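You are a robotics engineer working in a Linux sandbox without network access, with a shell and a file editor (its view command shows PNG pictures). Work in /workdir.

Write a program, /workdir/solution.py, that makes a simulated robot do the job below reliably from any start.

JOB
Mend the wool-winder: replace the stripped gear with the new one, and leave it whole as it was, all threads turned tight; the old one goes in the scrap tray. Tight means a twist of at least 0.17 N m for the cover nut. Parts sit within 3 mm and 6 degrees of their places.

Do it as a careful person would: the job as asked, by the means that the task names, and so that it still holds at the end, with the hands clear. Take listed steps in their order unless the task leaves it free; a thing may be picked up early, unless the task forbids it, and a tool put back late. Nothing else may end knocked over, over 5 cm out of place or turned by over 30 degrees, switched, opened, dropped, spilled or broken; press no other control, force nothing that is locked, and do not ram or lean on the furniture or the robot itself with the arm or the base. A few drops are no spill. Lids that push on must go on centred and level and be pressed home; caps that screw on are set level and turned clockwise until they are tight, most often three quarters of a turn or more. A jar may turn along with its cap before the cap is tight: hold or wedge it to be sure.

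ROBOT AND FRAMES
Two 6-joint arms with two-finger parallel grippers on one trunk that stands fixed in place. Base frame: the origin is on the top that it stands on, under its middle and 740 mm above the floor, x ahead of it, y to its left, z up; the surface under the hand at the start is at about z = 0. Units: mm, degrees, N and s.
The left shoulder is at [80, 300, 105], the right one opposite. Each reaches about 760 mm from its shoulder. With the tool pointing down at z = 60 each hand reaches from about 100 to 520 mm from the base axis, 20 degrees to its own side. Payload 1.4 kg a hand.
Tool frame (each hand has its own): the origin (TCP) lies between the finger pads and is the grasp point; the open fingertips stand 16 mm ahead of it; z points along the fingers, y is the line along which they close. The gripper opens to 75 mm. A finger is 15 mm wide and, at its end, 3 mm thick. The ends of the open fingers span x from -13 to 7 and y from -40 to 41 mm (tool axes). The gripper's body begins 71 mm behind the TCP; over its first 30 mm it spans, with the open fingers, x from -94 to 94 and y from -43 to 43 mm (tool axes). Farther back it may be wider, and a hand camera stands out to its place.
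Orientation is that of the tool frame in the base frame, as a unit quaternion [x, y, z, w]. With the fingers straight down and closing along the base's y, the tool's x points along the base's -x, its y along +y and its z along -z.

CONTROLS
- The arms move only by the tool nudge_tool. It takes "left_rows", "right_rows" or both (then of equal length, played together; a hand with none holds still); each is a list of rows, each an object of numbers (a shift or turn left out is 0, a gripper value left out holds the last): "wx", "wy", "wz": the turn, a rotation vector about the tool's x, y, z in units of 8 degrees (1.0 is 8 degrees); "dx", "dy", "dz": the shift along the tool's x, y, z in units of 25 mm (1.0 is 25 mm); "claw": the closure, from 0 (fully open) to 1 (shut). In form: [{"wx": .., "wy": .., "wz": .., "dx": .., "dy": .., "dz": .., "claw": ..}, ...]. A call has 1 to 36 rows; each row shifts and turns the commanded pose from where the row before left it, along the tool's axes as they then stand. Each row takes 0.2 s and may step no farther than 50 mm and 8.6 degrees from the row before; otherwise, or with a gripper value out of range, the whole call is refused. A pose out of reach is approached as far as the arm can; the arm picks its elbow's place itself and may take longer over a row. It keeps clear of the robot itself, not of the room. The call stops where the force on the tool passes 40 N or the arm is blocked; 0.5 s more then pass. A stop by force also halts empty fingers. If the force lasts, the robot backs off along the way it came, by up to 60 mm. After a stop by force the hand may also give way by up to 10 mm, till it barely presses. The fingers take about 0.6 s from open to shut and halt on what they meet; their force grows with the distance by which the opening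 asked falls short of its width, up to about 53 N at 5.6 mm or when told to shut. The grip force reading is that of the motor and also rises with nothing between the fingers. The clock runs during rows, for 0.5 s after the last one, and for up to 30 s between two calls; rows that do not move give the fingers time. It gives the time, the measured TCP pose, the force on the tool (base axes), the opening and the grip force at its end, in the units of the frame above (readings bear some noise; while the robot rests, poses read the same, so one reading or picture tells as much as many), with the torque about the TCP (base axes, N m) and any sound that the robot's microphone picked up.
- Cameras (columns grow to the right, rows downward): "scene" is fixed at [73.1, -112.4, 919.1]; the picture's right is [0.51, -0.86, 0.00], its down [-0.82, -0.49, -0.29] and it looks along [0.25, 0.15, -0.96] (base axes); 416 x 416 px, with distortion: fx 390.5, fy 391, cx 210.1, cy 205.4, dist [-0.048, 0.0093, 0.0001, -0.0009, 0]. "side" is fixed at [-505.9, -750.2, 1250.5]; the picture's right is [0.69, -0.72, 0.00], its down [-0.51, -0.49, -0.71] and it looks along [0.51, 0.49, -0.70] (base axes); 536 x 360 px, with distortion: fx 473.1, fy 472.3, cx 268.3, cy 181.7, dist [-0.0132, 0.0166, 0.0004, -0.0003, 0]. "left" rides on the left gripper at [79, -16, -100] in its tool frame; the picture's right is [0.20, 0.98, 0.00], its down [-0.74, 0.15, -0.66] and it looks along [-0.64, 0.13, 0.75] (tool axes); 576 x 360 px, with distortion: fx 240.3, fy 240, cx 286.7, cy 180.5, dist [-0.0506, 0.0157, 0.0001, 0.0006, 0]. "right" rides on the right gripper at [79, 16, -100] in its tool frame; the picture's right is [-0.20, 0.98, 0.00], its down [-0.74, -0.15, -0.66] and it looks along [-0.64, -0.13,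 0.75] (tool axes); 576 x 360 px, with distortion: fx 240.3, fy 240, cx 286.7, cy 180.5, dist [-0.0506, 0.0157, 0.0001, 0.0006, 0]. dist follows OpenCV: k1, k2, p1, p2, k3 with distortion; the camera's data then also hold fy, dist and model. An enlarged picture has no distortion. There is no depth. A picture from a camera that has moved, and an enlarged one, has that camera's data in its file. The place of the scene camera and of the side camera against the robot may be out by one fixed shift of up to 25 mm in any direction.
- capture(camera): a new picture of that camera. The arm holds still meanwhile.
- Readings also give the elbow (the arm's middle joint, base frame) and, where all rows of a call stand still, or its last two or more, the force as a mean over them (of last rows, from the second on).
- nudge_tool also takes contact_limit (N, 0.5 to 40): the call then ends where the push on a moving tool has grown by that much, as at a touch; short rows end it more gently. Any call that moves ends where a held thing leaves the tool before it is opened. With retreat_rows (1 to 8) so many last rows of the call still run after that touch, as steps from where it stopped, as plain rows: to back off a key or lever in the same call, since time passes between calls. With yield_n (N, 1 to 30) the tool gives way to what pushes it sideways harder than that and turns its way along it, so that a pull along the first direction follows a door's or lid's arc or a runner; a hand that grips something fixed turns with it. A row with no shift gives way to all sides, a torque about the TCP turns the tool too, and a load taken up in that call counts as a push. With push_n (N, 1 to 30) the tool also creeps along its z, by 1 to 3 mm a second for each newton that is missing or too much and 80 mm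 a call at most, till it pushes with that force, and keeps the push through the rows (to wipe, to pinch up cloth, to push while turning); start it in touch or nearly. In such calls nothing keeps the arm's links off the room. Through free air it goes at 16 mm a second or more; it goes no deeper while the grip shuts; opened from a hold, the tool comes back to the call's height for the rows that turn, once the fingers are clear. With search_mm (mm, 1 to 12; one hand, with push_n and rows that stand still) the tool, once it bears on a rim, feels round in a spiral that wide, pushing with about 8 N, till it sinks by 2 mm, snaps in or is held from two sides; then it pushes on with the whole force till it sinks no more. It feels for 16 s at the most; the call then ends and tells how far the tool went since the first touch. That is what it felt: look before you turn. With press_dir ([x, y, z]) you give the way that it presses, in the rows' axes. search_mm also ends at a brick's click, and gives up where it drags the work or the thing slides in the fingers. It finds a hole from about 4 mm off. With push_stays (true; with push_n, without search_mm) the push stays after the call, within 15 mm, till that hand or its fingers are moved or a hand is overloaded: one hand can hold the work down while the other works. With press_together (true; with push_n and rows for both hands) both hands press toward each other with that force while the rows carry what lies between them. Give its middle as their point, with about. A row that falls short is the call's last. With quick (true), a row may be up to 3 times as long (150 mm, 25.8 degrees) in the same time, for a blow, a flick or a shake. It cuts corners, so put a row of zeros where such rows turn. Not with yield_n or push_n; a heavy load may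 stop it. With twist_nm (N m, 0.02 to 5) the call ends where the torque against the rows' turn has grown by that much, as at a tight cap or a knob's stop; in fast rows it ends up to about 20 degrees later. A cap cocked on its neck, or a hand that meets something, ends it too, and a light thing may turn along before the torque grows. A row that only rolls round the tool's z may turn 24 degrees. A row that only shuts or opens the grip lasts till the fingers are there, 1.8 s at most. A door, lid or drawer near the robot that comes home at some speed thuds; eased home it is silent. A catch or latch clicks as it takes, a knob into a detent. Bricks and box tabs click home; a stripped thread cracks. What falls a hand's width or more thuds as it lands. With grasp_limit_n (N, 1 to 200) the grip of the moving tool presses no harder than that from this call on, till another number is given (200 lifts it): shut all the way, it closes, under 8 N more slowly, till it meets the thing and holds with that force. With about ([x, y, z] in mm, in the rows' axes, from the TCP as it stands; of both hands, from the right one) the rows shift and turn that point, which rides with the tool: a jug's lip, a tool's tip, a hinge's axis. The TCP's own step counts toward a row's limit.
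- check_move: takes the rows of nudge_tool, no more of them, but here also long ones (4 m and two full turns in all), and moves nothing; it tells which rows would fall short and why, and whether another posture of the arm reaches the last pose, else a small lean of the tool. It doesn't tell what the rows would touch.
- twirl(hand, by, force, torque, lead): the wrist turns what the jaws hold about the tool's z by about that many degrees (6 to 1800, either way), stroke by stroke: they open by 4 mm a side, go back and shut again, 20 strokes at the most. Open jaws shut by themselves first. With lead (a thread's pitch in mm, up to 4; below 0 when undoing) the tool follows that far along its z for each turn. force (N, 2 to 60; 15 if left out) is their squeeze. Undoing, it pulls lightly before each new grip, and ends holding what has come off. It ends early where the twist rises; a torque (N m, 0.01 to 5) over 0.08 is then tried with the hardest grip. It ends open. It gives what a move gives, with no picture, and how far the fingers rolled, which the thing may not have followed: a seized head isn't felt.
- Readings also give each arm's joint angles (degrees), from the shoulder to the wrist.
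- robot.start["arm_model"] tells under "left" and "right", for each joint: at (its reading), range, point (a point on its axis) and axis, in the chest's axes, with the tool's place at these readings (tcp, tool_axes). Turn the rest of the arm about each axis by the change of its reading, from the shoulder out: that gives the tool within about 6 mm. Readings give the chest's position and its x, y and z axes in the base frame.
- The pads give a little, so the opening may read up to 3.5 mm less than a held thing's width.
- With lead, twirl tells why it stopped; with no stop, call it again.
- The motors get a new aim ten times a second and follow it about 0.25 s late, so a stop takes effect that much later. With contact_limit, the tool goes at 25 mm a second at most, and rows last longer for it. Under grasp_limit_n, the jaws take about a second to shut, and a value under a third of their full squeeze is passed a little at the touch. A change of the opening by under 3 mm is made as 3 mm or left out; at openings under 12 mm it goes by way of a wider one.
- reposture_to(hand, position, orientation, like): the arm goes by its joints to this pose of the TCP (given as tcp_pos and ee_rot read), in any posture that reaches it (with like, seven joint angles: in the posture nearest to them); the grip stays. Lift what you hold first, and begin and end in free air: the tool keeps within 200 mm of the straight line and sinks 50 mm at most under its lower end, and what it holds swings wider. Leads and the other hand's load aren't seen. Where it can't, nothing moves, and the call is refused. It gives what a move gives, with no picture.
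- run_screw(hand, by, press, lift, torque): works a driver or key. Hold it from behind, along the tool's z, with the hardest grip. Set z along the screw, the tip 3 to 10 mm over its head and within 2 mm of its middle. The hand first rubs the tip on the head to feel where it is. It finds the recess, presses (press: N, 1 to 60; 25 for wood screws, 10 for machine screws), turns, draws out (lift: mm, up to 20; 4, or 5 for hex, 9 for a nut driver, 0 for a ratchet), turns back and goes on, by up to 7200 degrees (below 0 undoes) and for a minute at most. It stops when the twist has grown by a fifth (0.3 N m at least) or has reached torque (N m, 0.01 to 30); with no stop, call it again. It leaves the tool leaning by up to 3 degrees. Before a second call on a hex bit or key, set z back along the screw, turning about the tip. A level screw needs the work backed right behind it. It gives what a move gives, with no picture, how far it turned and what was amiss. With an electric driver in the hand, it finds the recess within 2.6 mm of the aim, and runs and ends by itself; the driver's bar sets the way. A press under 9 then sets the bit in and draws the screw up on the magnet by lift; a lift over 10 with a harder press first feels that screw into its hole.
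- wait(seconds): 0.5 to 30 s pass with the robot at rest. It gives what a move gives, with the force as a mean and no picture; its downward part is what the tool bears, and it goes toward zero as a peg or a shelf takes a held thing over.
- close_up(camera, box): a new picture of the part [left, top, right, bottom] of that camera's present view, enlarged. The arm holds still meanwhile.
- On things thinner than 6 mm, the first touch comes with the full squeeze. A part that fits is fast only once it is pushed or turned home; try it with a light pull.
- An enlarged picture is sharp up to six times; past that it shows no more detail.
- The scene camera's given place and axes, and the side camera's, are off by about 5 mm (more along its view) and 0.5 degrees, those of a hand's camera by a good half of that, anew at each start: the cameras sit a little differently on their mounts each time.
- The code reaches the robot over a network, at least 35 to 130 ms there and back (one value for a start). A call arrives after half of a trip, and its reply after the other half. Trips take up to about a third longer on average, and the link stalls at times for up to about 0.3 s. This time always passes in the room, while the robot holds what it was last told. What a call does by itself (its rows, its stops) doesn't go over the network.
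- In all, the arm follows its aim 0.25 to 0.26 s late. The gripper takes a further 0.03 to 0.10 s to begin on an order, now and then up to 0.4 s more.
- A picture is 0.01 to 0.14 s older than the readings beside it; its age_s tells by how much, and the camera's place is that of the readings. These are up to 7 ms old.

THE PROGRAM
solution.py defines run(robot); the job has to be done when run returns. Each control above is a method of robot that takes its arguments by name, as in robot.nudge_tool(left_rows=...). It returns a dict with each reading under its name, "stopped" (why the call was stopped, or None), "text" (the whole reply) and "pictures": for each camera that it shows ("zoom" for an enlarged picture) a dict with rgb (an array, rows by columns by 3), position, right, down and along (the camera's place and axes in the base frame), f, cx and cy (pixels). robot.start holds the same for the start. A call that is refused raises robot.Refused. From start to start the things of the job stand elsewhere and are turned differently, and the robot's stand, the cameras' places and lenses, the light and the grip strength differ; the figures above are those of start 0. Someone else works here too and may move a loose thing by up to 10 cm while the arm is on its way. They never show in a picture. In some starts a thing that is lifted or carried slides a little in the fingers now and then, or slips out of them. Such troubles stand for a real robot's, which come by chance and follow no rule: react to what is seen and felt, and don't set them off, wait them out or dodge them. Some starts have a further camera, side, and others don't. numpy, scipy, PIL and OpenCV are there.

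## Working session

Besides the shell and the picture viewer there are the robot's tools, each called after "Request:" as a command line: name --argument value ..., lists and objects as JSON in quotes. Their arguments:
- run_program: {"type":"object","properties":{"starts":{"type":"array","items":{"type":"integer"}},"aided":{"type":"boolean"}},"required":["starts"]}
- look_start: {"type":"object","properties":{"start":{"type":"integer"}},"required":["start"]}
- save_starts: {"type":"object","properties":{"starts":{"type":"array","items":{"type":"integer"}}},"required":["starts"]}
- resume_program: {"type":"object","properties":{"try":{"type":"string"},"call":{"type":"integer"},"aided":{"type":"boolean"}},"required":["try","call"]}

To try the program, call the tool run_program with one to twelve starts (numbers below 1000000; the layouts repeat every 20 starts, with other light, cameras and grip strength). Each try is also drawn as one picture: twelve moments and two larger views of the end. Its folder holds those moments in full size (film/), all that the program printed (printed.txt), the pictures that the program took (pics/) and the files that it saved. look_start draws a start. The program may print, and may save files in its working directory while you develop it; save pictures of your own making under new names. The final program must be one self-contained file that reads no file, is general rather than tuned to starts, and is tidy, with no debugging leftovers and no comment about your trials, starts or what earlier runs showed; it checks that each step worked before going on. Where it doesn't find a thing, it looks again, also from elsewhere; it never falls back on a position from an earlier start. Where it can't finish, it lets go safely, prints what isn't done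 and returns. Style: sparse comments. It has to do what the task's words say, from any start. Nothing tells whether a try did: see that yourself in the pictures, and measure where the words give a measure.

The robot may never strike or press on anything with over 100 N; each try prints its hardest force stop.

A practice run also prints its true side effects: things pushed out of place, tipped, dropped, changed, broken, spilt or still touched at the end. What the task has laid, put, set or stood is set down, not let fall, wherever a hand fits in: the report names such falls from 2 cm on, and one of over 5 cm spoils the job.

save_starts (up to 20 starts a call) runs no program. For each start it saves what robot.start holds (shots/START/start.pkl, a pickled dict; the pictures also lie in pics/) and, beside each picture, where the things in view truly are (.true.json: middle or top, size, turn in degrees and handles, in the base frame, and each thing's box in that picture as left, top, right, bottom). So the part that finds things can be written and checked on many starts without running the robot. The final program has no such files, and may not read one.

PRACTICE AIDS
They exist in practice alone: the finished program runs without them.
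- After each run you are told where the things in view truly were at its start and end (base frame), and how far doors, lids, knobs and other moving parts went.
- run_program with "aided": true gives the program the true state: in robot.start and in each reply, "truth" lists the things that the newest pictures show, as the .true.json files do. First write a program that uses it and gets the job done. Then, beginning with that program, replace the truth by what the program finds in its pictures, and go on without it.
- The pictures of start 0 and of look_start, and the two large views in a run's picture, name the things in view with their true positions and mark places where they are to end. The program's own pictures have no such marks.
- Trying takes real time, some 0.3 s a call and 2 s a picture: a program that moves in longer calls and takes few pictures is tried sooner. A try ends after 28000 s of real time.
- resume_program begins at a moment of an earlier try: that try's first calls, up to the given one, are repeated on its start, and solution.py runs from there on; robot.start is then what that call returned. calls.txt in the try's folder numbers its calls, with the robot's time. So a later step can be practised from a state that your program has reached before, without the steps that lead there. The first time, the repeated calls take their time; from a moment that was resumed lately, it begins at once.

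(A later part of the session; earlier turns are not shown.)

```bash
cd /workdir && cat src/a_head.py src/b_shapes.py src/c_model.py
```

```text
from functools import lru_cache
from itertools import product

import cv2
import numpy as np
from scipy.spatial import ConvexHull
from scipy.spatial.transform import Rotation

inv = np.linalg.inv
norm = np.linalg.norm


# ---------------------------------------------------------------- frames

def frame(p=(0, 0, 0), R=None):
    T = np.eye(4)
    T[:3, 3] = p
    if R is not None:
        T[:3, :3] = R
    return T


def turn(degrees):
    return Rotation.from_rotvec(np.array(degrees, float), degrees=True).as_matrix()


def turn_of(R):
    return Rotation.from_matrix(R[:3, :3]).as_rotvec(degrees=True)


def flat(x, y, z=0.0, yaw=0.0):
    return frame((x, y, z), turn((0, 0, yaw)))


def raised(T, dz):
    return frame((0, 0, dz)) @ T


def yaw_of(T):
    return float(np.degrees(np.arctan2(T[1, 0] - T[0, 1], T[0, 0] + T[1, 1])))


def tilt_of(T):
    return float(np.degrees(np.arccos(np.clip(T[2, 2], -1, 1))))


def twist(v):
    return frame(v[:3], turn(v[3:]))


def untwist(T):
    return np.r_[T[:3, 3], turn_of(T)]


def put(T, points):
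    return np.asarray(points, float) @ T[:3, :3].T + T[:3, 3]


def wrap(angle, period=360.0):
    return (angle + period / 2) % period - period / 2


def unit(v):
    return v / np.maximum(norm(v, axis=-1, keepdims=True), 1e-9)


def ramp(value, low, high):
    return np.clip((value - low) / (high - low), 0, 1)


# ---------------------------------------------------------------- solids
# edges() gives rows of: point, tangent, outward normal, 1 on the outline (0.5 if vague), edge number.

def planes_of(points):
    return np.unique(np.round(ConvexHull(points).equations, 4), axis=0)


def skin_of(solids, spacing=5.0):
    """Points spread over the hulls of the solids."""
    found = []
    for solid in solids:
        for a, b, c in solid.points[ConvexHull(solid.points).simplices]:
            n = int(max(norm(b - a), norm(c - a), norm(c - b)) / spacing) + 1
            u, v = np.nonzero(np.add.outer(range(n + 1), range(n + 1)) <= n)
            found.append(a + np.outer(u / n, b - a) + np.outer(v / n, c - a))
    points = np.vstack(found)
    points = points[np.argsort(-points[:, 2], kind='stable')]
    return points[np.unique(np.round(points / spacing * 1.3), axis=0, return_index=True)[1]]


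def gap_to(hulls, points):
    """The least distance of the points from convex solids, each given by its planes."""
    return min((points @ planes[:, :3].T + planes[:, 3]).max(1).min(initial=99.0) for planes in hulls)


def edge_rows(P, tangent, out, outline, number):
    n = len(P)
    return np.c_[P, np.broadcast_to(tangent, (n, 3)), np.broadcast_to(out, (n, 3)),
                 np.broadcast_to(outline, n), np.full(n, number)]


class Hull:
    """A convex solid. Its outline counts, save along its lowest face, where it is cut from a larger one."""

    def __init__(self, points, look=None):
        self.points, self.look = np.array(points, float), look
        self.pieces = [planes_of(self.points)]

    def edges(self, eye, step):
        hull, rows = ConvexHull(self.points), [np.zeros((0, 11))]
        facing = hull.equations[:, :3] @ eye + hull.equations[:, 3] > 0
        for face in np.flatnonzero(facing):
            for k, other in enumerate(hull.neighbors[face]):
                i, j = np.sort(np.delete(hull.simplices[face], k))
                a, b = self.points[i], self.points[j]
                cut = max(a[2], b[2]) == self.points[:, 2].min()
                count = 0 if facing[other] or cut else int(np.ceil(norm(b - a) / step))
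                share = (np.arange(count)[:, None] + 0.5) / max(count, 1)
                rows.append(edge_rows(a + share * (b - a), unit(b - a),
                                      unit(hull.equations[face, :3] + hull.equations[other, :3]), 1, 20 * i + j))
        return np.vstack(rows)


class Block(Hull):
    """A box. The sides of a shiny one mirror what is near, so only the edges of its top count."""

    def __init__(self, low, high, look, rounding=0.0, shiny=False):
        self.low, self.high = np.array(low, float), np.array(high, float)
        self.rounding, self.shiny = rounding, shiny
        super().__init__([(x, y, z) for x in (low[0], high[0]) for y in (low[1], high[1])
                          for z in (low[2], high[2])], look)

    def edges(self, eye, step):
        middle, half = (self.low + self.high) / 2, (self.high - self.low) / 2 - self.rounding
        axes, rows = np.eye(3), [np.zeros((0, 11))]
        for number, (a, i, j) in enumerate((a, i, j) for a in range(3) for i in (-1, 1) for j in (-1, 1)):
            n1, n2 = i * axes[(a + 1) % 3], j * axes[(a + 2) % 3]
            start = middle + (n1 + n2) * half
            facing = int(n1 @ (eye - start) > self.rounding) + int(n2 @ (eye - start) > self.rounding)
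            count = int(2 * (half[a] - 0.5) / step)
            if facing and count and (not self.shiny or (n1 + n2)[2] > 0):
                out = unit(n1 + n2)
                if facing == 1:
                    across = unit(np.cross(axes[a], eye - start))
                    out = across * np.sign(across @ out)
                along = ((np.arange(count) + 0.5) * 2 / count - 1) * (half[a] - 0.5)
                P = start + self.rounding * out + along[:, None] * axes[a]
                rows.append(edge_rows(P, axes[a], (n1 + n2) * (1, 1, 0) if self.shiny and facing == 2 else out,
                                      1 if facing == 1 else 0.5 * self.shiny, number))
        return np.vstack(rows)


class Lathe:
    """A turned solid; its profile of (radius, height) runs from the foot up."""

    def __init__(self, profile, look, at=(0, 0), creases=True):
        self.look, self.at, self.creases = look, np.array([at[0], at[1], 0.0]), creases
        self.profile = np.array([(0, profile[0][1])] + list(profile) + [(0, profile[-1][1])], float)
        a = np.arange(20) * np.pi / 10
        rings = [np.c_[r * np.cos(a), r * np.sin(a), np.full(20, z)] + self.at for r, z in profile]
        self.points = np.vstack(rings)
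        self.pieces = [planes_of(np.vstack(pair)) for pair in zip(rings, rings[1:])
                       if pair[1][0, 2] > pair[0][0, 2]]

    def edges(self, eye, step):
        eye = eye - self.at
        run = unit(np.diff(self.profile, axis=0))
        normals = np.c_[run[:, 1], -run[:, 0]]
        rows, up = [np.zeros((0, 11))], np.array([0, 0, 1.0])
        for i in range(1, len(self.profile) - 1):
            r, z = self.profile[i]
            a = np.linspace(0, 2 * np.pi, max(12, int(2 * np.pi * r / step)), endpoint=False)
            radial = np.c_[np.cos(a), np.sin(a), 0 * a]
            P = r * radial + z * up
            n1, n2 = (n[0] * radial + n[1] * up for n in normals[i - 1:i + 1])
            sight = unit(eye - P)
            f1, f2 = (n1 * sight).sum(1), (n2 * sight).sum(1)
            convex = run[i - 1, 0] * run[i, 1] - run[i - 1, 1] * run[i, 0] > 0
            outline = ((f1 > 0) != (f2 > 0)) & convex
            keep = outline | ((np.minimum(f1, f2) > 0.15) & (run[i - 1] @ run[i] < 0.85) & self.creases)
            rows.append(edge_rows(P[keep] + self.at, np.cross(up, radial[keep]), unit(n1 + n2)[keep],
                                  outline[keep], i))
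            (r2, z2), (nr, nz) = self.profile[i + 1], normals[i]
            count = int((z2 - z) / step)
            cosine = (r - nz * (eye[2] - z) / nr) / max(norm(eye[:2]), 1e-6) if count > 0 else 2
            if abs(cosine) < 1:
                share = (np.arange(count)[:, None] + 0.5) / count
                for side in (-1, 1):
                    a = np.arctan2(eye[1], eye[0]) + side * np.arccos(cosine)
                    radial = np.array([np.cos(a), np.sin(a), 0])
                    low, high = r * radial + z * up, r2 * radial + z2 * up
                    rows.append(edge_rows(low + share * (high - low) + self.at, unit(high - low),
                                          nr * radial + nz * up, 1, 100 + i))
        return np.vstack(rows)


def hidden(solid, eye, points, margin):
    """Which points lie behind the solid, grown by the margin, as seen from the eye."""
    result = np.zeros(len(points), bool)
    for planes in solid.pieces:
        at_eye = planes[:, :3] @ eye + planes[:, 3] - margin
        slope = (points - eye) @ planes[:, :3].T
        t = -at_eye / np.where(np.abs(slope) < 1e-9, 1e-9, slope)
        enter = np.where(slope < -1e-9, t, 0).max(1)
        leave = np.where(slope >= -1e-9, t, 1).min(1)
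        result |= np.maximum(enter, 0) < np.minimum(leave, 1)
    return result


# ---------------------------------------------------------------- the things
# The winder's frame has x along the base toward the yarn guide and z up from the table.
# A part's own frame has its origin under its axis, at its foot.

BOARD_TOP = 6.0
STUD_X, DRIVE_X, IDLER_X, SPINDLE_X = (-106.0, 76.0), -52.0, -7.0, 23.0

BASE = [Block((-129.8, -42.35, 6), (129.8, 42.35, 19.65), 'blue', shiny=True),
        Lathe([(1.8, 20), (1.8, 82)], None, (122, 30.5)), Block((119.5, 22, 81), (124.5, 38, 97), None),
        Lathe([(26.5, 20), (26.5, 30)], None, (DRIVE_X, 0)), Lathe([(13.5, 20), (13.5, 30)], None, (SPINDLE_X, 0))]
BASE += [Lathe([(6.5, 30), (6.5, 55), (5.5, 56)], None, (x, 0), False) for x in (DRIVE_X, SPINDLE_X)]
BASE += [Lathe([(6, 20), (6, 39.4)], None, (x, 0)) for x in STUD_X]
BASE += [Lathe([(4, 39.4), (4, 54)], None, (x, 0)) for x in STUD_X]
COVER = [Block((-106.95, -19.9, 0), (106.95, 19.9, 5), 'metal', shiny=True),
         Block((-3.7, -15.8, 5), (5.7, 15.8, 19), 'black', 1.0)]
NUT = [Lathe([(10.1, 0), (12.15, 2.6), (12.15, 15), (10.3, 18)], 'black', creases=False)]
WHEEL = [Lathe([(26, 0), (27, 1), (27, 12), (25, 14)], 'red'),
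         Lathe([(5.2, 14), (5.2, 36), (4, 37.6)], None, (-18, 0), False)]
CONE = [Lathe([(25, 0), (25, 4.2), (17.1, 4.2), (13.75, 71.5), (11, 76)], 'cream')]
GEAR = [Lathe([(17.5, 0), (17.5, 10)], None), Lathe([(7, 10), (7, 18)], None)]
TRAY = [Block((-50, -42.5, 0), (50, 42.5, 4), None)]
TRAY += [Block((x, -42.5, 4), (x + 3, 42.5, 22), None) for x in (-50, 47)]
TRAY += [Block((-50, y, 4), (50, y + 3, 22), None) for y in (-42.5, 39.5)]
LEAFLET = np.array([(x, 155 + 0.33 * z, z) for x in range(-420, 421, 20) for z in range(0, 270, 15)], float)


def finger_slices(width, cuts):
    """cuts: along the tool's z, the span in x and the thickness."""
    return [Hull([(x, side * (width / 2 + y), z) for z, x0, x1, thick in pair for x in (x0, x1) for y in (0, thick)])
            for side in (-1, 1) for pair in zip(cuts, cuts[1:])]


@lru_cache(None)
def finger_solids(width):
    return finger_slices(width, [(16, -9, 6, 3), (-25, -32, 9, 12), (-55, -60, 11, 28), (-75, -90, 12, 28)]) + [
        Block((-90, -70, -80), (14, 70, -70), None)]


@lru_cache(None)
def hand_solids(width):
    cuts = [(16, -6, 7, 3), (-20, -31, 9, 11), (-40, -51, 10, 20), (-53, -92, 11, 28), (-72, -92, 12, 28)]
    return finger_slices(width, cuts) + [Block((-95, -48, -95), (12, 48, -71), None),
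                                         Block((-100, -38, -215), (-8, 38, -95), None),
                                         Block((-8, -34, -135), (100, 34, -82), None)]


@lru_cache(None)
def hand_skin(width):
    return skin_of(hand_solids(width), 12)


def fingertips(width):
    cuts = [(16, -3.9, 5.9, 0.2, 2.25), (14.5, -4.5, 6.5, -0.3, 2.75), (0, -18.7, 6.5, 0, 5.3)]
    return [(Hull([(x, side * (width / 2 + y), z) for z, x0, x1, y0, y1 in cuts for x in (x0, x1) for y in (y0, y1)],
                  'black'), np.eye(4)) for side in (-1, 1)]
```

```bash
cd /workdir && cat src/d_fit.py src/d_marks.py
```

```text
# ---------------------------------------------------------------- pictures

class View:
    def __init__(self, picture):
        self.rgb = np.asarray(picture['rgb'])
        self.f, self.cx, self.cy = picture['f'], picture['cx'], picture['cy']
        self.fy = picture.get('fy', self.f)
        self.dist = np.array(picture.get('dist', np.zeros(5)), float)
        axes = np.c_[picture['right'], picture['down'], picture['along']]
        self.T = frame(picture['position'], Rotation.from_matrix(axes).as_matrix())
        self.size = np.array(self.rgb.shape[1::-1])
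        self.smooth = cv2.GaussianBlur(self.rgb.astype(np.float32), (0, 0), 0.7)

    def project(self, P):
        z = np.maximum(P[..., 2], 1.0)
        x, y = P[..., 0] / z, P[..., 1] / z
        k1, k2, p1, p2, k3 = self.dist
        r = np.minimum(x * x + y * y, 4.0)
        g = 1 + r * (k1 + r * (k2 + r * k3))
        return np.stack([self.cx + self.f * (x * g + 2 * p1 * x * y + p2 * (r + 2 * x * x)),
                         self.cy + self.fy * (y * g + p1 * (r + 2 * y * y) + 2 * p2 * x * y)], -1)

    def rays(self, uv):
        K = np.array([[self.f, 0, self.cx], [0, self.fy, self.cy], [0, 0, 1]])
        xy = cv2.undistortPoints(np.array(uv, float).reshape(-1, 1, 2), K, self.dist)[:, 0]
        return np.c_[xy, np.ones(len(xy))]

    def inside(self, uv, margin=0):
        return ((uv >= margin) & (uv <= self.size - 1 - margin)).all(-1)

    def sample(self, uv):
        uv = uv.astype(np.float32)
        return cv2.remap(self.smooth, uv[..., 0], uv[..., 1], cv2.INTER_LINEAR, borderMode=cv2.BORDER_REPLICATE)


def likeness(look, rgb):
    """How far a colour is that of a material, from 0 to 1."""
    r, g, b = (rgb[..., i] + 8.0 for i in range(3))
    if look == 'blue':
        return ramp(b / g, 0.9, 1.1) * ramp(b / r, 1.15, 1.45)
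    if look == 'green':
        return ramp(g / r, 1.05, 1.2) * ramp(g / b, 1.03, 1.15)
    if look == 'red':
        return ramp(r / g, 1.5, 2.2) * ramp((r + 2 * b) / g, 3.1, 3.6)
    if look == 'orange':
        return ramp(r / g, 1.3, 1.55) * ramp(g / b, 1.15, 1.4) * ramp(r, 80, 120)
    if look == 'yellow':
        return ramp(g / b, 1.5, 2.0) * ramp(r / g, 1.0, 1.15) * ramp(r / g, 1.9, 1.6)
    if look == 'cream':
        return ramp(r / b, 1.03, 1.15) * ramp(r / g, 0.85, 0.97) * ramp(r / g, 1.4, 1.25) * ramp(g, 50, 90)
    if look == 'white':
        return ramp(r / g, 0.8, 0.93) * ramp(r / b, 1.6, 1.35) * ramp(r / b, 0.75, 0.9) * ramp(g, 70, 120)
    if look == 'black':
        return ramp(np.maximum(np.maximum(r, g), b), 120, 60)
    return ramp(np.maximum(np.maximum(r, g), b) / np.minimum(np.minimum(r, g), b), 1.6, 1.25)


def visible_edges(view, T, solids, screens, spacing=5.0):
    """Edge points that the view shows. solids: (solid, pose in the body); screens: (solid, pose in the camera)."""
    pixel = norm(put(T, np.mean([put(S, s.points).mean(0) for s, S in solids], 0))) / view.f
    everything = [(s, T @ S) for s, S in solids] + list(screens)
    found = [np.zeros((0, 12))]
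    for k, (solid, S) in enumerate(solids):
        if solid.look is None:
            continue
        rows = solid.edges(inv(T @ S)[:3, 3], spacing * pixel)
        P = put(T @ S, rows[:, :3])
        keep = view.inside(view.project(P), 4) & (P[:, 2] > 20)
        rows, P = rows[keep], P[keep]
        for j, (other, O) in enumerate(everything):
            back = inv(O)
            if j == k and len(solid.pieces) == 1:
                continue
            if j < len(solids):
                margin, near = (-0.15, 0.0) if j == k else (0.2 + pixel, 2.0 + 3 * pixel)
            else:
                margin, near = 1.0 + 2 * pixel, 0.0
            keep = ~hidden(other, back[:3, 3], put(back, P - near * unit(P)), margin)
            rows, P = rows[keep], P[keep]
        found.append(np.c_[put(S, rows[:, :3]), rows[:, 3:6] @ S[:3, :3].T, rows[:, 6:9] @ S[:3, :3].T,
                           rows[:, 9:], np.full(len(rows), k)])
    return np.vstack(found)


class Probe:
    """The edges that a picture shows near those of a model: up to three candidates for each model point."""

    def __init__(self, view, T, rows, looks, reach):
        self.view, self.rows = view, rows
        P = put(T, rows[:, :3])
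        self.uv = view.project(P)
        along = unit(view.project(P + 0.1 * rows[:, 3:6] @ T[:3, :3].T) - self.uv)
        self.normal = np.c_[along[:, 1], -along[:, 0]]
        outward = view.project(P + 0.1 * rows[:, 6:9] @ T[:3, :3].T) - self.uv
        self.normal *= np.where((self.normal * outward).sum(1) < 0, -1, 1)[:, None]
        self.pixel = P[:, 2] / view.f
        half = int(np.clip(reach / np.median(self.pixel), 3, 60)) + 3
        steps = np.arange(-2 * half, 2 * half + 1) / 2
        line = self.uv[:, None] + steps[:, None] * self.normal[:, None]
        colour = sum(view.sample(line + shift * along[:, None]) for shift in (-1.5, 0, 1.5)) / 3
        slope = norm(colour[:, 2:] - colour[:, :-2], axis=2)[:, 3:-3]
        inner, outer = colour[:, :-8], colour[:, 8:]
        contrast = slope / (0.25 * (inner + outer).mean(2) + 25)
        fitting = np.zeros_like(slope)
        for look in set(looks):
            mine = looks == look
            a, b = likeness(look, inner[mine]), likeness(look, outer[mine])
            fitting[mine] = np.where(rows[mine, 9:10] > 0, a * (1 - 0.8 * b), 0.3 * a * b)
        score = ramp(contrast, 0.03, 0.2) * (0.05 + fitting) * view.inside(line[:, 4:-4], 2)
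        before, here, after = slope[:, :-2], slope[:, 1:-1], slope[:, 2:]
        score = np.where((here > before) & (here >= after), score[:, 1:-1], 0)
        offset = steps[5:-5] + 0.25 * np.clip((before - after) / np.minimum(before - 2 * here + after, -1e-6), -1, 1)
        best = np.argsort(-score, axis=1)[:, :3]
        self.score, self.offset = np.take_along_axis(score, best, 1), np.take_along_axis(offset, best, 1)

    def shift(self, T):
        return ((self.view.project(put(T, self.rows[:, :3])) - self.uv) * self.normal).sum(1)

    def weigh(self, T, spread):
        """Each point's distance from its likeliest edges, the trust in them and its spread, all in pixels."""
        sigma = np.maximum(np.hypot(spread, 0.5 * (self.rows[:, 9] == 0.5)) / self.pixel, 0.6)
        gaps = self.offset - self.shift(T)[:, None]
        weights = self.score * np.exp(-0.5 * (gaps / sigma[:, None]) ** 2)
        total = weights.sum(1)
        return (weights * gaps).sum(1) / (total + 1e-9), total / (total + 0.1), sigma


class Fit:
    """The pose, in the camera's frame, at which a body's edges meet those in the views.

    The guess is trusted by sigma (mm, degrees), in the body's axes and about the given centre.
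    """

    def __init__(self, views, solids, guess, sigma, screens=(), centre=(0, 0, 0), reaches=(8, 3, 1.2)):
        looks = np.array([str(s.look) for s, _ in solids])
        pivot, prior = frame(centre), np.diag(1 / np.array(sigma, float) ** 2)
        self.x, self.T, self.info, self.probes = np.zeros(6), guess, prior, []

        def pose(x):
            return guess @ pivot @ twist(x) @ inv(pivot)

        for reach in reaches:
            self.probes = []
            for view in views:
                rows = visible_edges(view, self.T, solids, screens)
                if len(rows) > 3:
                    self.probes.append(Probe(view, self.T, rows, looks[rows[:, 11].astype(int)], reach))
            for spread in reach * np.geomspace(0.6, 0.17, 7):
                self.info, pull = prior.copy(), -prior @ self.x
                nudged = [pose(self.x + 0.01 * e) for e in np.eye(6)]
                for probe in self.probes:
                    gap, trust, sigma_px = probe.weigh(self.T, spread)
                    J = (np.array([probe.shift(T) for T in nudged]).T - probe.shift(self.T)[:, None]) / 0.01
                    weighted = J.T * (0.3 * trust / sigma_px ** 2)
                    self.info += weighted @ J
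                    pull += weighted @ gap
                self.x += np.linalg.solve(self.info, pull)
                self.T = pose(self.x)
        self.trust = np.concatenate([[]] + [p.weigh(self.T, 0.3)[1] for p in self.probes])
        rows = np.vstack([np.zeros((0, 12))] + [p.rows for p in self.probes])
        self.outline, self.solid = rows[:, 9] > 0, rows[:, 11]
        self.count, self.match = int(self.outline.sum()), self.match_of(range(len(solids)))

    def match_of(self, solids):
        mine = self.outline & np.isin(self.solid, list(solids))
        return float(self.trust[mine].sum() / (mine.sum() + 3))


def outline(half_x, half_y, z, count=40):
    a = np.linspace(0, 2 * np.pi, count, endpoint=False)
    round_ = np.c_[np.cos(a), np.sin(a)]
    return np.c_[round_ / np.abs(round_).max(1)[:, None] * (half_x, half_y), np.full(count, z)]


def ring(radius, z, count=12):
    a = np.linspace(0, 2 * np.pi, count, endpoint=False)
    return np.c_[radius * np.cos(a), radius * np.sin(a), np.full(count, z)]


def search(view, camera, marks, z, middle, span, yaws, step):
    """The level pose at which the colours best match the marks, (look, wanted or not, points), and how well."""
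    back, maps = inv(camera), {look: likeness(look, view.smooth) for look, _, _ in marks}

    def best(middle, span, yaws, step):
        x, y = (np.arange(-(s // step), s // step + 1) * step + m for m, s in zip(middle, span))
        spots = np.c_[np.repeat(x, len(y)), np.tile(y, len(x)), np.full(len(x) * len(y), z)]
        scores = np.ones((len(yaws), len(spots)))
        for score, yaw in zip(scores, yaws):
            for look, wanted, points in marks:
                uv = view.project(put(back, spots)[:, None] + points @ (back[:3, :3] @ turn((0, 0, yaw))).T)
                u, v = np.moveaxis(np.clip(np.round(uv), 0, view.size - 1).astype(int), 2, 0)
                score *= np.where(view.inside(uv), np.abs(maps[look][v, u] - (not wanted)), 0.4).mean(1)
        i, j = np.unravel_index(scores.argmax(), scores.shape)
        near = (scores > 0.97 * scores[i, j]) & (norm(spots - spots[j], axis=1) < 3 * step)
        near &= np.abs(np.array(yaws) - yaws[i])[:, None] < 20
        return spots[np.nonzero(near)[1]].mean(0), np.array(yaws)[np.nonzero(near)[0]].mean(), scores[i, j]

    spot, yaw, _ = best(middle, span, yaws, step)
    fine = yaw + np.linspace(-1, 1, 9) * (yaws[1] - yaws[0]) if len(yaws) > 1 else yaws
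    spot, yaw, score = best(spot[:2], (1.5 * step, 1.5 * step), fine, step / 3)
    return flat(*spot, yaw), float(score)


MARKS = {
    'board': [('green', True, outline(362, 132, 0, 80)), ('green', False, outline(378, 148, 0, 80))],
    'base': [('blue', True, outline(122, 34, 20)), ('green', False, outline(126, 39, 16)),
             ('blue', False, outline(138, 51, 12))],
    'winder': [('red', True, ring(20, 56) + (DRIVE_X, 0, 0))],
    'tray': [('orange', True, np.vstack([outline(45, 37, 18, 24), ring(20, 4)])),
             ('orange', False, outline(58, 50, 18, 24))],
    'new gear': [('white', True, np.vstack([ring(12, 8), ring(8, 8)])), ('white', False, ring(25, 5)),
                 ('green', True, ring(27, 0))],
}
```

```bash
cd /workdir && cat src/e_arm.py src/f_hand.py
```

```text
# ---------------------------------------------------------------- arms

JOINTS = [0, 1, 3, 4, 5, 6]
STIFFNESS = np.array([400, 400, 400, 60, 40, 40])


def spin(axis, point, degrees):
    R = cv2.Rodrigues(axis * np.radians(degrees))[0]
    return frame(point - R @ point, R)


def downward(p, yaw):
    """The tool pointing down; at yaw 0 it closes along y and its camera is toward -x."""
    return frame(p, turn((0, 0, yaw)) @ np.diag([-1.0, 1, -1]))


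class Chain:
    def __init__(self, model, chest):
        self.axes = unit(np.array(model['axis'], float)[JOINTS])
        self.points = np.array(model['point'], float)[JOINTS] + chest
        self.home, self.limits = np.array(model['at'], float)[JOINTS], np.array(model['range'], float)[JOINTS]
        self.tool = frame(np.array(model['tcp']) + chest, Rotation.from_matrix(np.array(model['tool_axes']).T).as_matrix())

    def forward(self, q):
        T, axes, points = np.eye(4), [], []
        for axis, point, angle in zip(self.axes, self.points, q - self.home):
            axes.append(T[:3, :3] @ axis)
            points.append(T[:3, :3] @ point + T[:3, 3])
            T = T @ spin(axis, point, angle)
        return T @ self.tool, np.array(axes), np.array(points)

    def solve(self, target, seed=None):
        """The joint angles for a pose, whatever their limits; None if it is out of reach."""
        if seed is None:
            reach = target[:2, 3] - self.points[0, :2]
            azimuth = np.degrees(np.arctan2(reach[1], reach[0]))
            roll = wrap(np.degrees(np.arctan2(-target[0, 1], target[1, 1])) - azimuth)
            seed = self.home + [azimuth * self.axes[0, 2], 0, 10, -10, 0, roll * np.sign(self.axes[5, 2])]
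        q = np.array(seed, float)
        for _ in range(25):
            T, axes, points = self.forward(q)
            error = np.r_[target[:3, 3] - T[:3, 3], 150 * cv2.Rodrigues(target[:3, :3] @ T[:3, :3].T)[0][:, 0]]
            if norm(error) < 0.1:
                return q
            J = np.c_[np.cross(axes, T[:3, 3] - points), 150 * axes].T
            step = np.degrees(np.linalg.solve(J.T @ J + 20 * np.eye(6), J.T @ error))
            q += step * min(1, 25 / np.abs(step).max())
        return None

    def slack(self, q):
        return -1.0 if q is None else float(np.minimum(q - self.limits[:, 0], self.limits[:, 1] - q).min())

    def bent(self, read, q, errors):
        """Where the tool is when it reads so. errors: 6 joint offsets, 3 sags, the tilt and height of the foot."""
        _, axes, points = self.forward(q)
        angles = errors[:6].copy()
        angles[1:4] += errors[6:9] * norm((points[5] - points[1:4])[:, :2], axis=1) / 300
        T = frame(points[0] + (0, 0, errors[11]), turn((errors[9], errors[10], 0))) @ frame(-points[0])
        for axis, point, angle in zip(axes, points, angles):
            T = T @ spin(axis, point, angle)
        return T @ read


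class Belief:
    """A Kalman filter over both arms' errors, their cameras' seats and the winder's place on the board."""

    ARM = np.array([0.4, 0.6, 0.6, 1.8, 1.8, 1.8, 0.6, 0.6, 0.6, 0.3, 0.3, 2.0])
    SEAT = np.array([0.25, 0.2, 0.5, 0.3, 0.3, 0.3])
    NOISE = np.array([0.4, 0.4, 0.25, 0.08, 0.08, 0.1])

    def __init__(self):
        self.x = np.zeros(39)
        self.P = np.diag(np.r_[self.ARM, self.SEAT, self.ARM, self.SEAT, 50, 50, 10] ** 2)

    def winder(self, x=None):
        x = self.x if x is None else x
        return flat(x[36], x[37], 0, x[38])

    def loosen(self, mm, degrees):
        self.P[36:, 36:] += np.diag([mm, mm, degrees]) ** 2

    def set_winder(self, T):
        self.x[36:] = T[0, 3], T[1, 3], yaw_of(T)
        self.loosen(30, 10)

    def tool(self, arm, read, q, x=None):
        x = self.x if x is None else x
        return arm.chain.bent(read, q, x[arm.slot:arm.slot + 12])

    def seat(self, arm, x=None):
        x = self.x if x is None else x
        return twist(x[arm.slot + 12:arm.slot + 18]) @ arm.camera_seat

    def update(self, arm, fit, centre):
        """Take in a sighting of the winder; gives how far it was from the expected one, in mm."""
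        pivot = frame(centre)

        def miss(x):
            seen = self.tool(arm, arm.read, arm.q, x) @ self.seat(arm, x) @ fit.T
            return untwist(inv(self.winder(x) @ pivot) @ seen @ pivot)

        joints = np.arange(arm.slot, arm.slot + 6)
        self.P[joints, joints] += 0.015 ** 2
        gap = miss(self.x)
        H = np.array([miss(self.x + 0.01 * e) - gap for e in np.eye(39)]).T / 0.01
        noise = 2 * inv(fit.info) + np.diag(self.NOISE ** 2)
        if gap @ np.linalg.solve(H @ self.P @ H.T + noise, gap) > 40:
            self.loosen(10, 5)
        S = H @ self.P @ H.T + noise
        if gap @ np.linalg.solve(S, gap) > 40:
            S += 10 * noise
        gain = self.P @ H.T @ inv(S)
        self.x -= gain @ gap
        self.P -= gain @ S @ gain.T
        return gap


class Setback(Exception):
    """A step didn't work as planned."""


class Arm:
    """Takes and gives poses as the tool truly stands, so far as the belief knows it."""

    def __init__(self, robot, belief, name):
        self.robot, self.belief, self.name, self.slot = robot, belief, name, 18 * (name == 'right')
        self.chain = Chain(robot.start['arm_model'][name], np.array(robot.start['chest position']))
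        self.foot = self.chain.points[0, :2]
        self.note(robot.start)
        self.lens = View(robot.start['pictures'][name])
        self.mount = self.camera_seat = inv(self.read) @ self.lens.T
        self.held = None

    def note(self, reply):
        mine = {key[len(self.name) + 1:]: value for key, value in reply.items() if key.startswith(self.name + '_')}
        self.read = frame(mine['tcp_pos'], Rotation.from_quat(mine['ee_rot']).as_matrix())
        self.q, self.width = np.array(mine['joint angles'])[JOINTS], mine['grip_width']
        self.force, self.torque = np.array(mine.get('mean force', mine['force'])), np.array(mine['wrist_torque'])
        self.stopped, self.heard = reply['stopped'], reply.get('heard') or ''

    def pose(self):
        return self.belief.tool(self, self.read, self.q)

    def camera(self):
        return self.pose() @ self.belief.seat(self)

    def azimuth(self, p):
        return float(np.degrees(np.arctan2(p[1] - self.foot[1], p[0] - self.foot[0])))

    def slack(self, T):
        return self.chain.slack(self.chain.solve(T))

    def leaned(self, T):
        """The pose, leaning outward as far as it has to for the wrist to get there."""
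        outward = turn((0, 0, self.azimuth(T[:3, 3])))[:, 1]
        for lean in range(0, 60, 3):
            leaning = frame(T[:3, 3], turn(-lean * outward) @ T[:3, :3])
            q = self.chain.solve(leaning)
            if q is not None and q[3] < self.chain.limits[3, 1] - 4:
                return leaning
        return T

    def line(self, A, B, mm=30.0, degrees=8.0):
        """Poses from A to B, rolling the way that the wrist can."""
        def numbers(T):
            tilt = unit(np.cross((0, 0, -1), T[:3, 2])) * (180 - tilt_of(T))
            yaw = yaw_of(turn(-tilt) @ T[:3, :3] @ downward((0, 0, 0), 0)[:3, :3])
            return np.r_[T[:3, 3], tilt[:2], self.azimuth(T[:3, 3]) + wrap(yaw - self.azimuth(T[:3, 3]))]

        a, b = numbers(A), numbers(B)
        count = int(max(norm((b - a)[:3]) / mm, norm((b - a)[3:]) / degrees)) + 2
        steps = np.r_[0.5, np.ones(count - 2), 0.5]
        return [frame(v[:3], turn((v[3], v[4], 0)) @ downward((0, 0, 0), v[5])[:3, :3])
                for v in a + np.outer(np.cumsum(steps) / steps.sum(), b - a)]

    def reading_for(self, T, q):
        read = T
        for _ in range(2):
            q = self.chain.solve(read, q)
            if q is None:
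                raise Setback('a pose is out of reach')
            read = read @ inv(self.belief.tool(self, read, q)) @ T
        return read, q

    def bearing(self, T, force, at=(0, 0, 0)):
        """Where to aim the soft joints so that the tool, held at T, bears with this force at a point of its own."""
        q = self.chain.solve(T, self.q)
        reached, axes, points = self.chain.forward(q)
        torques = np.cross(axes, put(T, at) - points) @ force / 1000
        return self.chain.forward(q + np.degrees(torques / STIFFNESS))[0] @ inv(reached) @ T

    def nudge(self, rows, **options):
        for first in range(0, len(rows), 36):
            self.note(self.robot.nudge_tool(**{self.name + '_rows': rows[first:first + 36]}, **options))
            if self.stopped:
                return False
        return True

    def follow(self, poses, aim=None, **options):
        """Go through the poses, from where the tool is or else from where it was last aimed."""
        last, q = (self.read, self.q) if aim is None else self.reading_for(aim, self.q)
        rows = []
        for T in poses:
            read, q = self.reading_for(T, q)
            step = untwist(inv(last) @ read) / (25, 25, 25, 8, 8, 8)
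            count = int(max(norm(step[:3]) / 1.95, norm(step[3:]) / 1.07)) + 1
            rows += [dict(zip(('dx', 'dy', 'dz', 'wx', 'wy', 'wz'), map(float, step / count)))] * count
            last = read
        return self.nudge(rows, **options)

    def go(self, T, mm=30.0, aim=None, **options):
        return self.follow(self.line(self.pose() if aim is None else aim, T, mm), aim, **options)

    def settle(self, T, within=0.4, tries=4):
        for _ in range(tries):
            miss = untwist(inv(T) @ self.pose())
            if norm(miss[:2]) < within and abs(miss[2]) < 1.5 and norm(miss[3:]) < 0.6:
                break
            self.follow([T])

    def jaws(self, width, force=200):
        self.nudge([{'claw': float(np.clip(1 - width / 75, 0, 1))}], grasp_limit_n=force)

    def look(self, spots=(), whole=True):
        """Pictures of the hand's camera: the whole view and an enlarged one of each (point, size) in it."""
        views = [View(self.robot.capture(camera=self.name)['pictures'][self.name])] if whole else []
        back, size = inv(self.camera()), self.lens.size
        for point, mm in spots:
            P = put(back, point)
            uv = self.lens.project(P)
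            if P[2] > 30 and self.lens.inside(uv, -20):
                half = size * np.clip(mm * self.lens.f / P[2] / size[1], 1 / 6, 0.7) / 2
                uv = np.clip(uv, half, size - half)
                box = [int(v) for v in np.r_[uv - half, uv + half]]
                views.append(View(self.robot.close_up(camera=self.name, box=box)['pictures']['zoom']))
        if views:
            self.read = views[-1].T @ inv(self.mount)
        return views

    def find_fingertips(self):
        """The camera's true seat, from the open fingertips in its view."""
        tool = self.pose()
        views = self.look([(put(tool, (0, side * self.width / 2, 6)), 50) for side in (-1, 1)])
        fit = Fit(views, fingertips(self.width), inv(self.camera_seat), [3, 3, 3, 0.3, 0.3, 0.3], (), (0, 0, 10))
        say('tips', '%.2f %.2f' % (fit.match_of([0]), fit.match_of([1])), inv(fit.T)[:3, 3])
        found = min(fit.match_of([0]), fit.match_of([1])) > 0.7
        if found:
            self.camera_seat = inv(fit.T)
        return found
```

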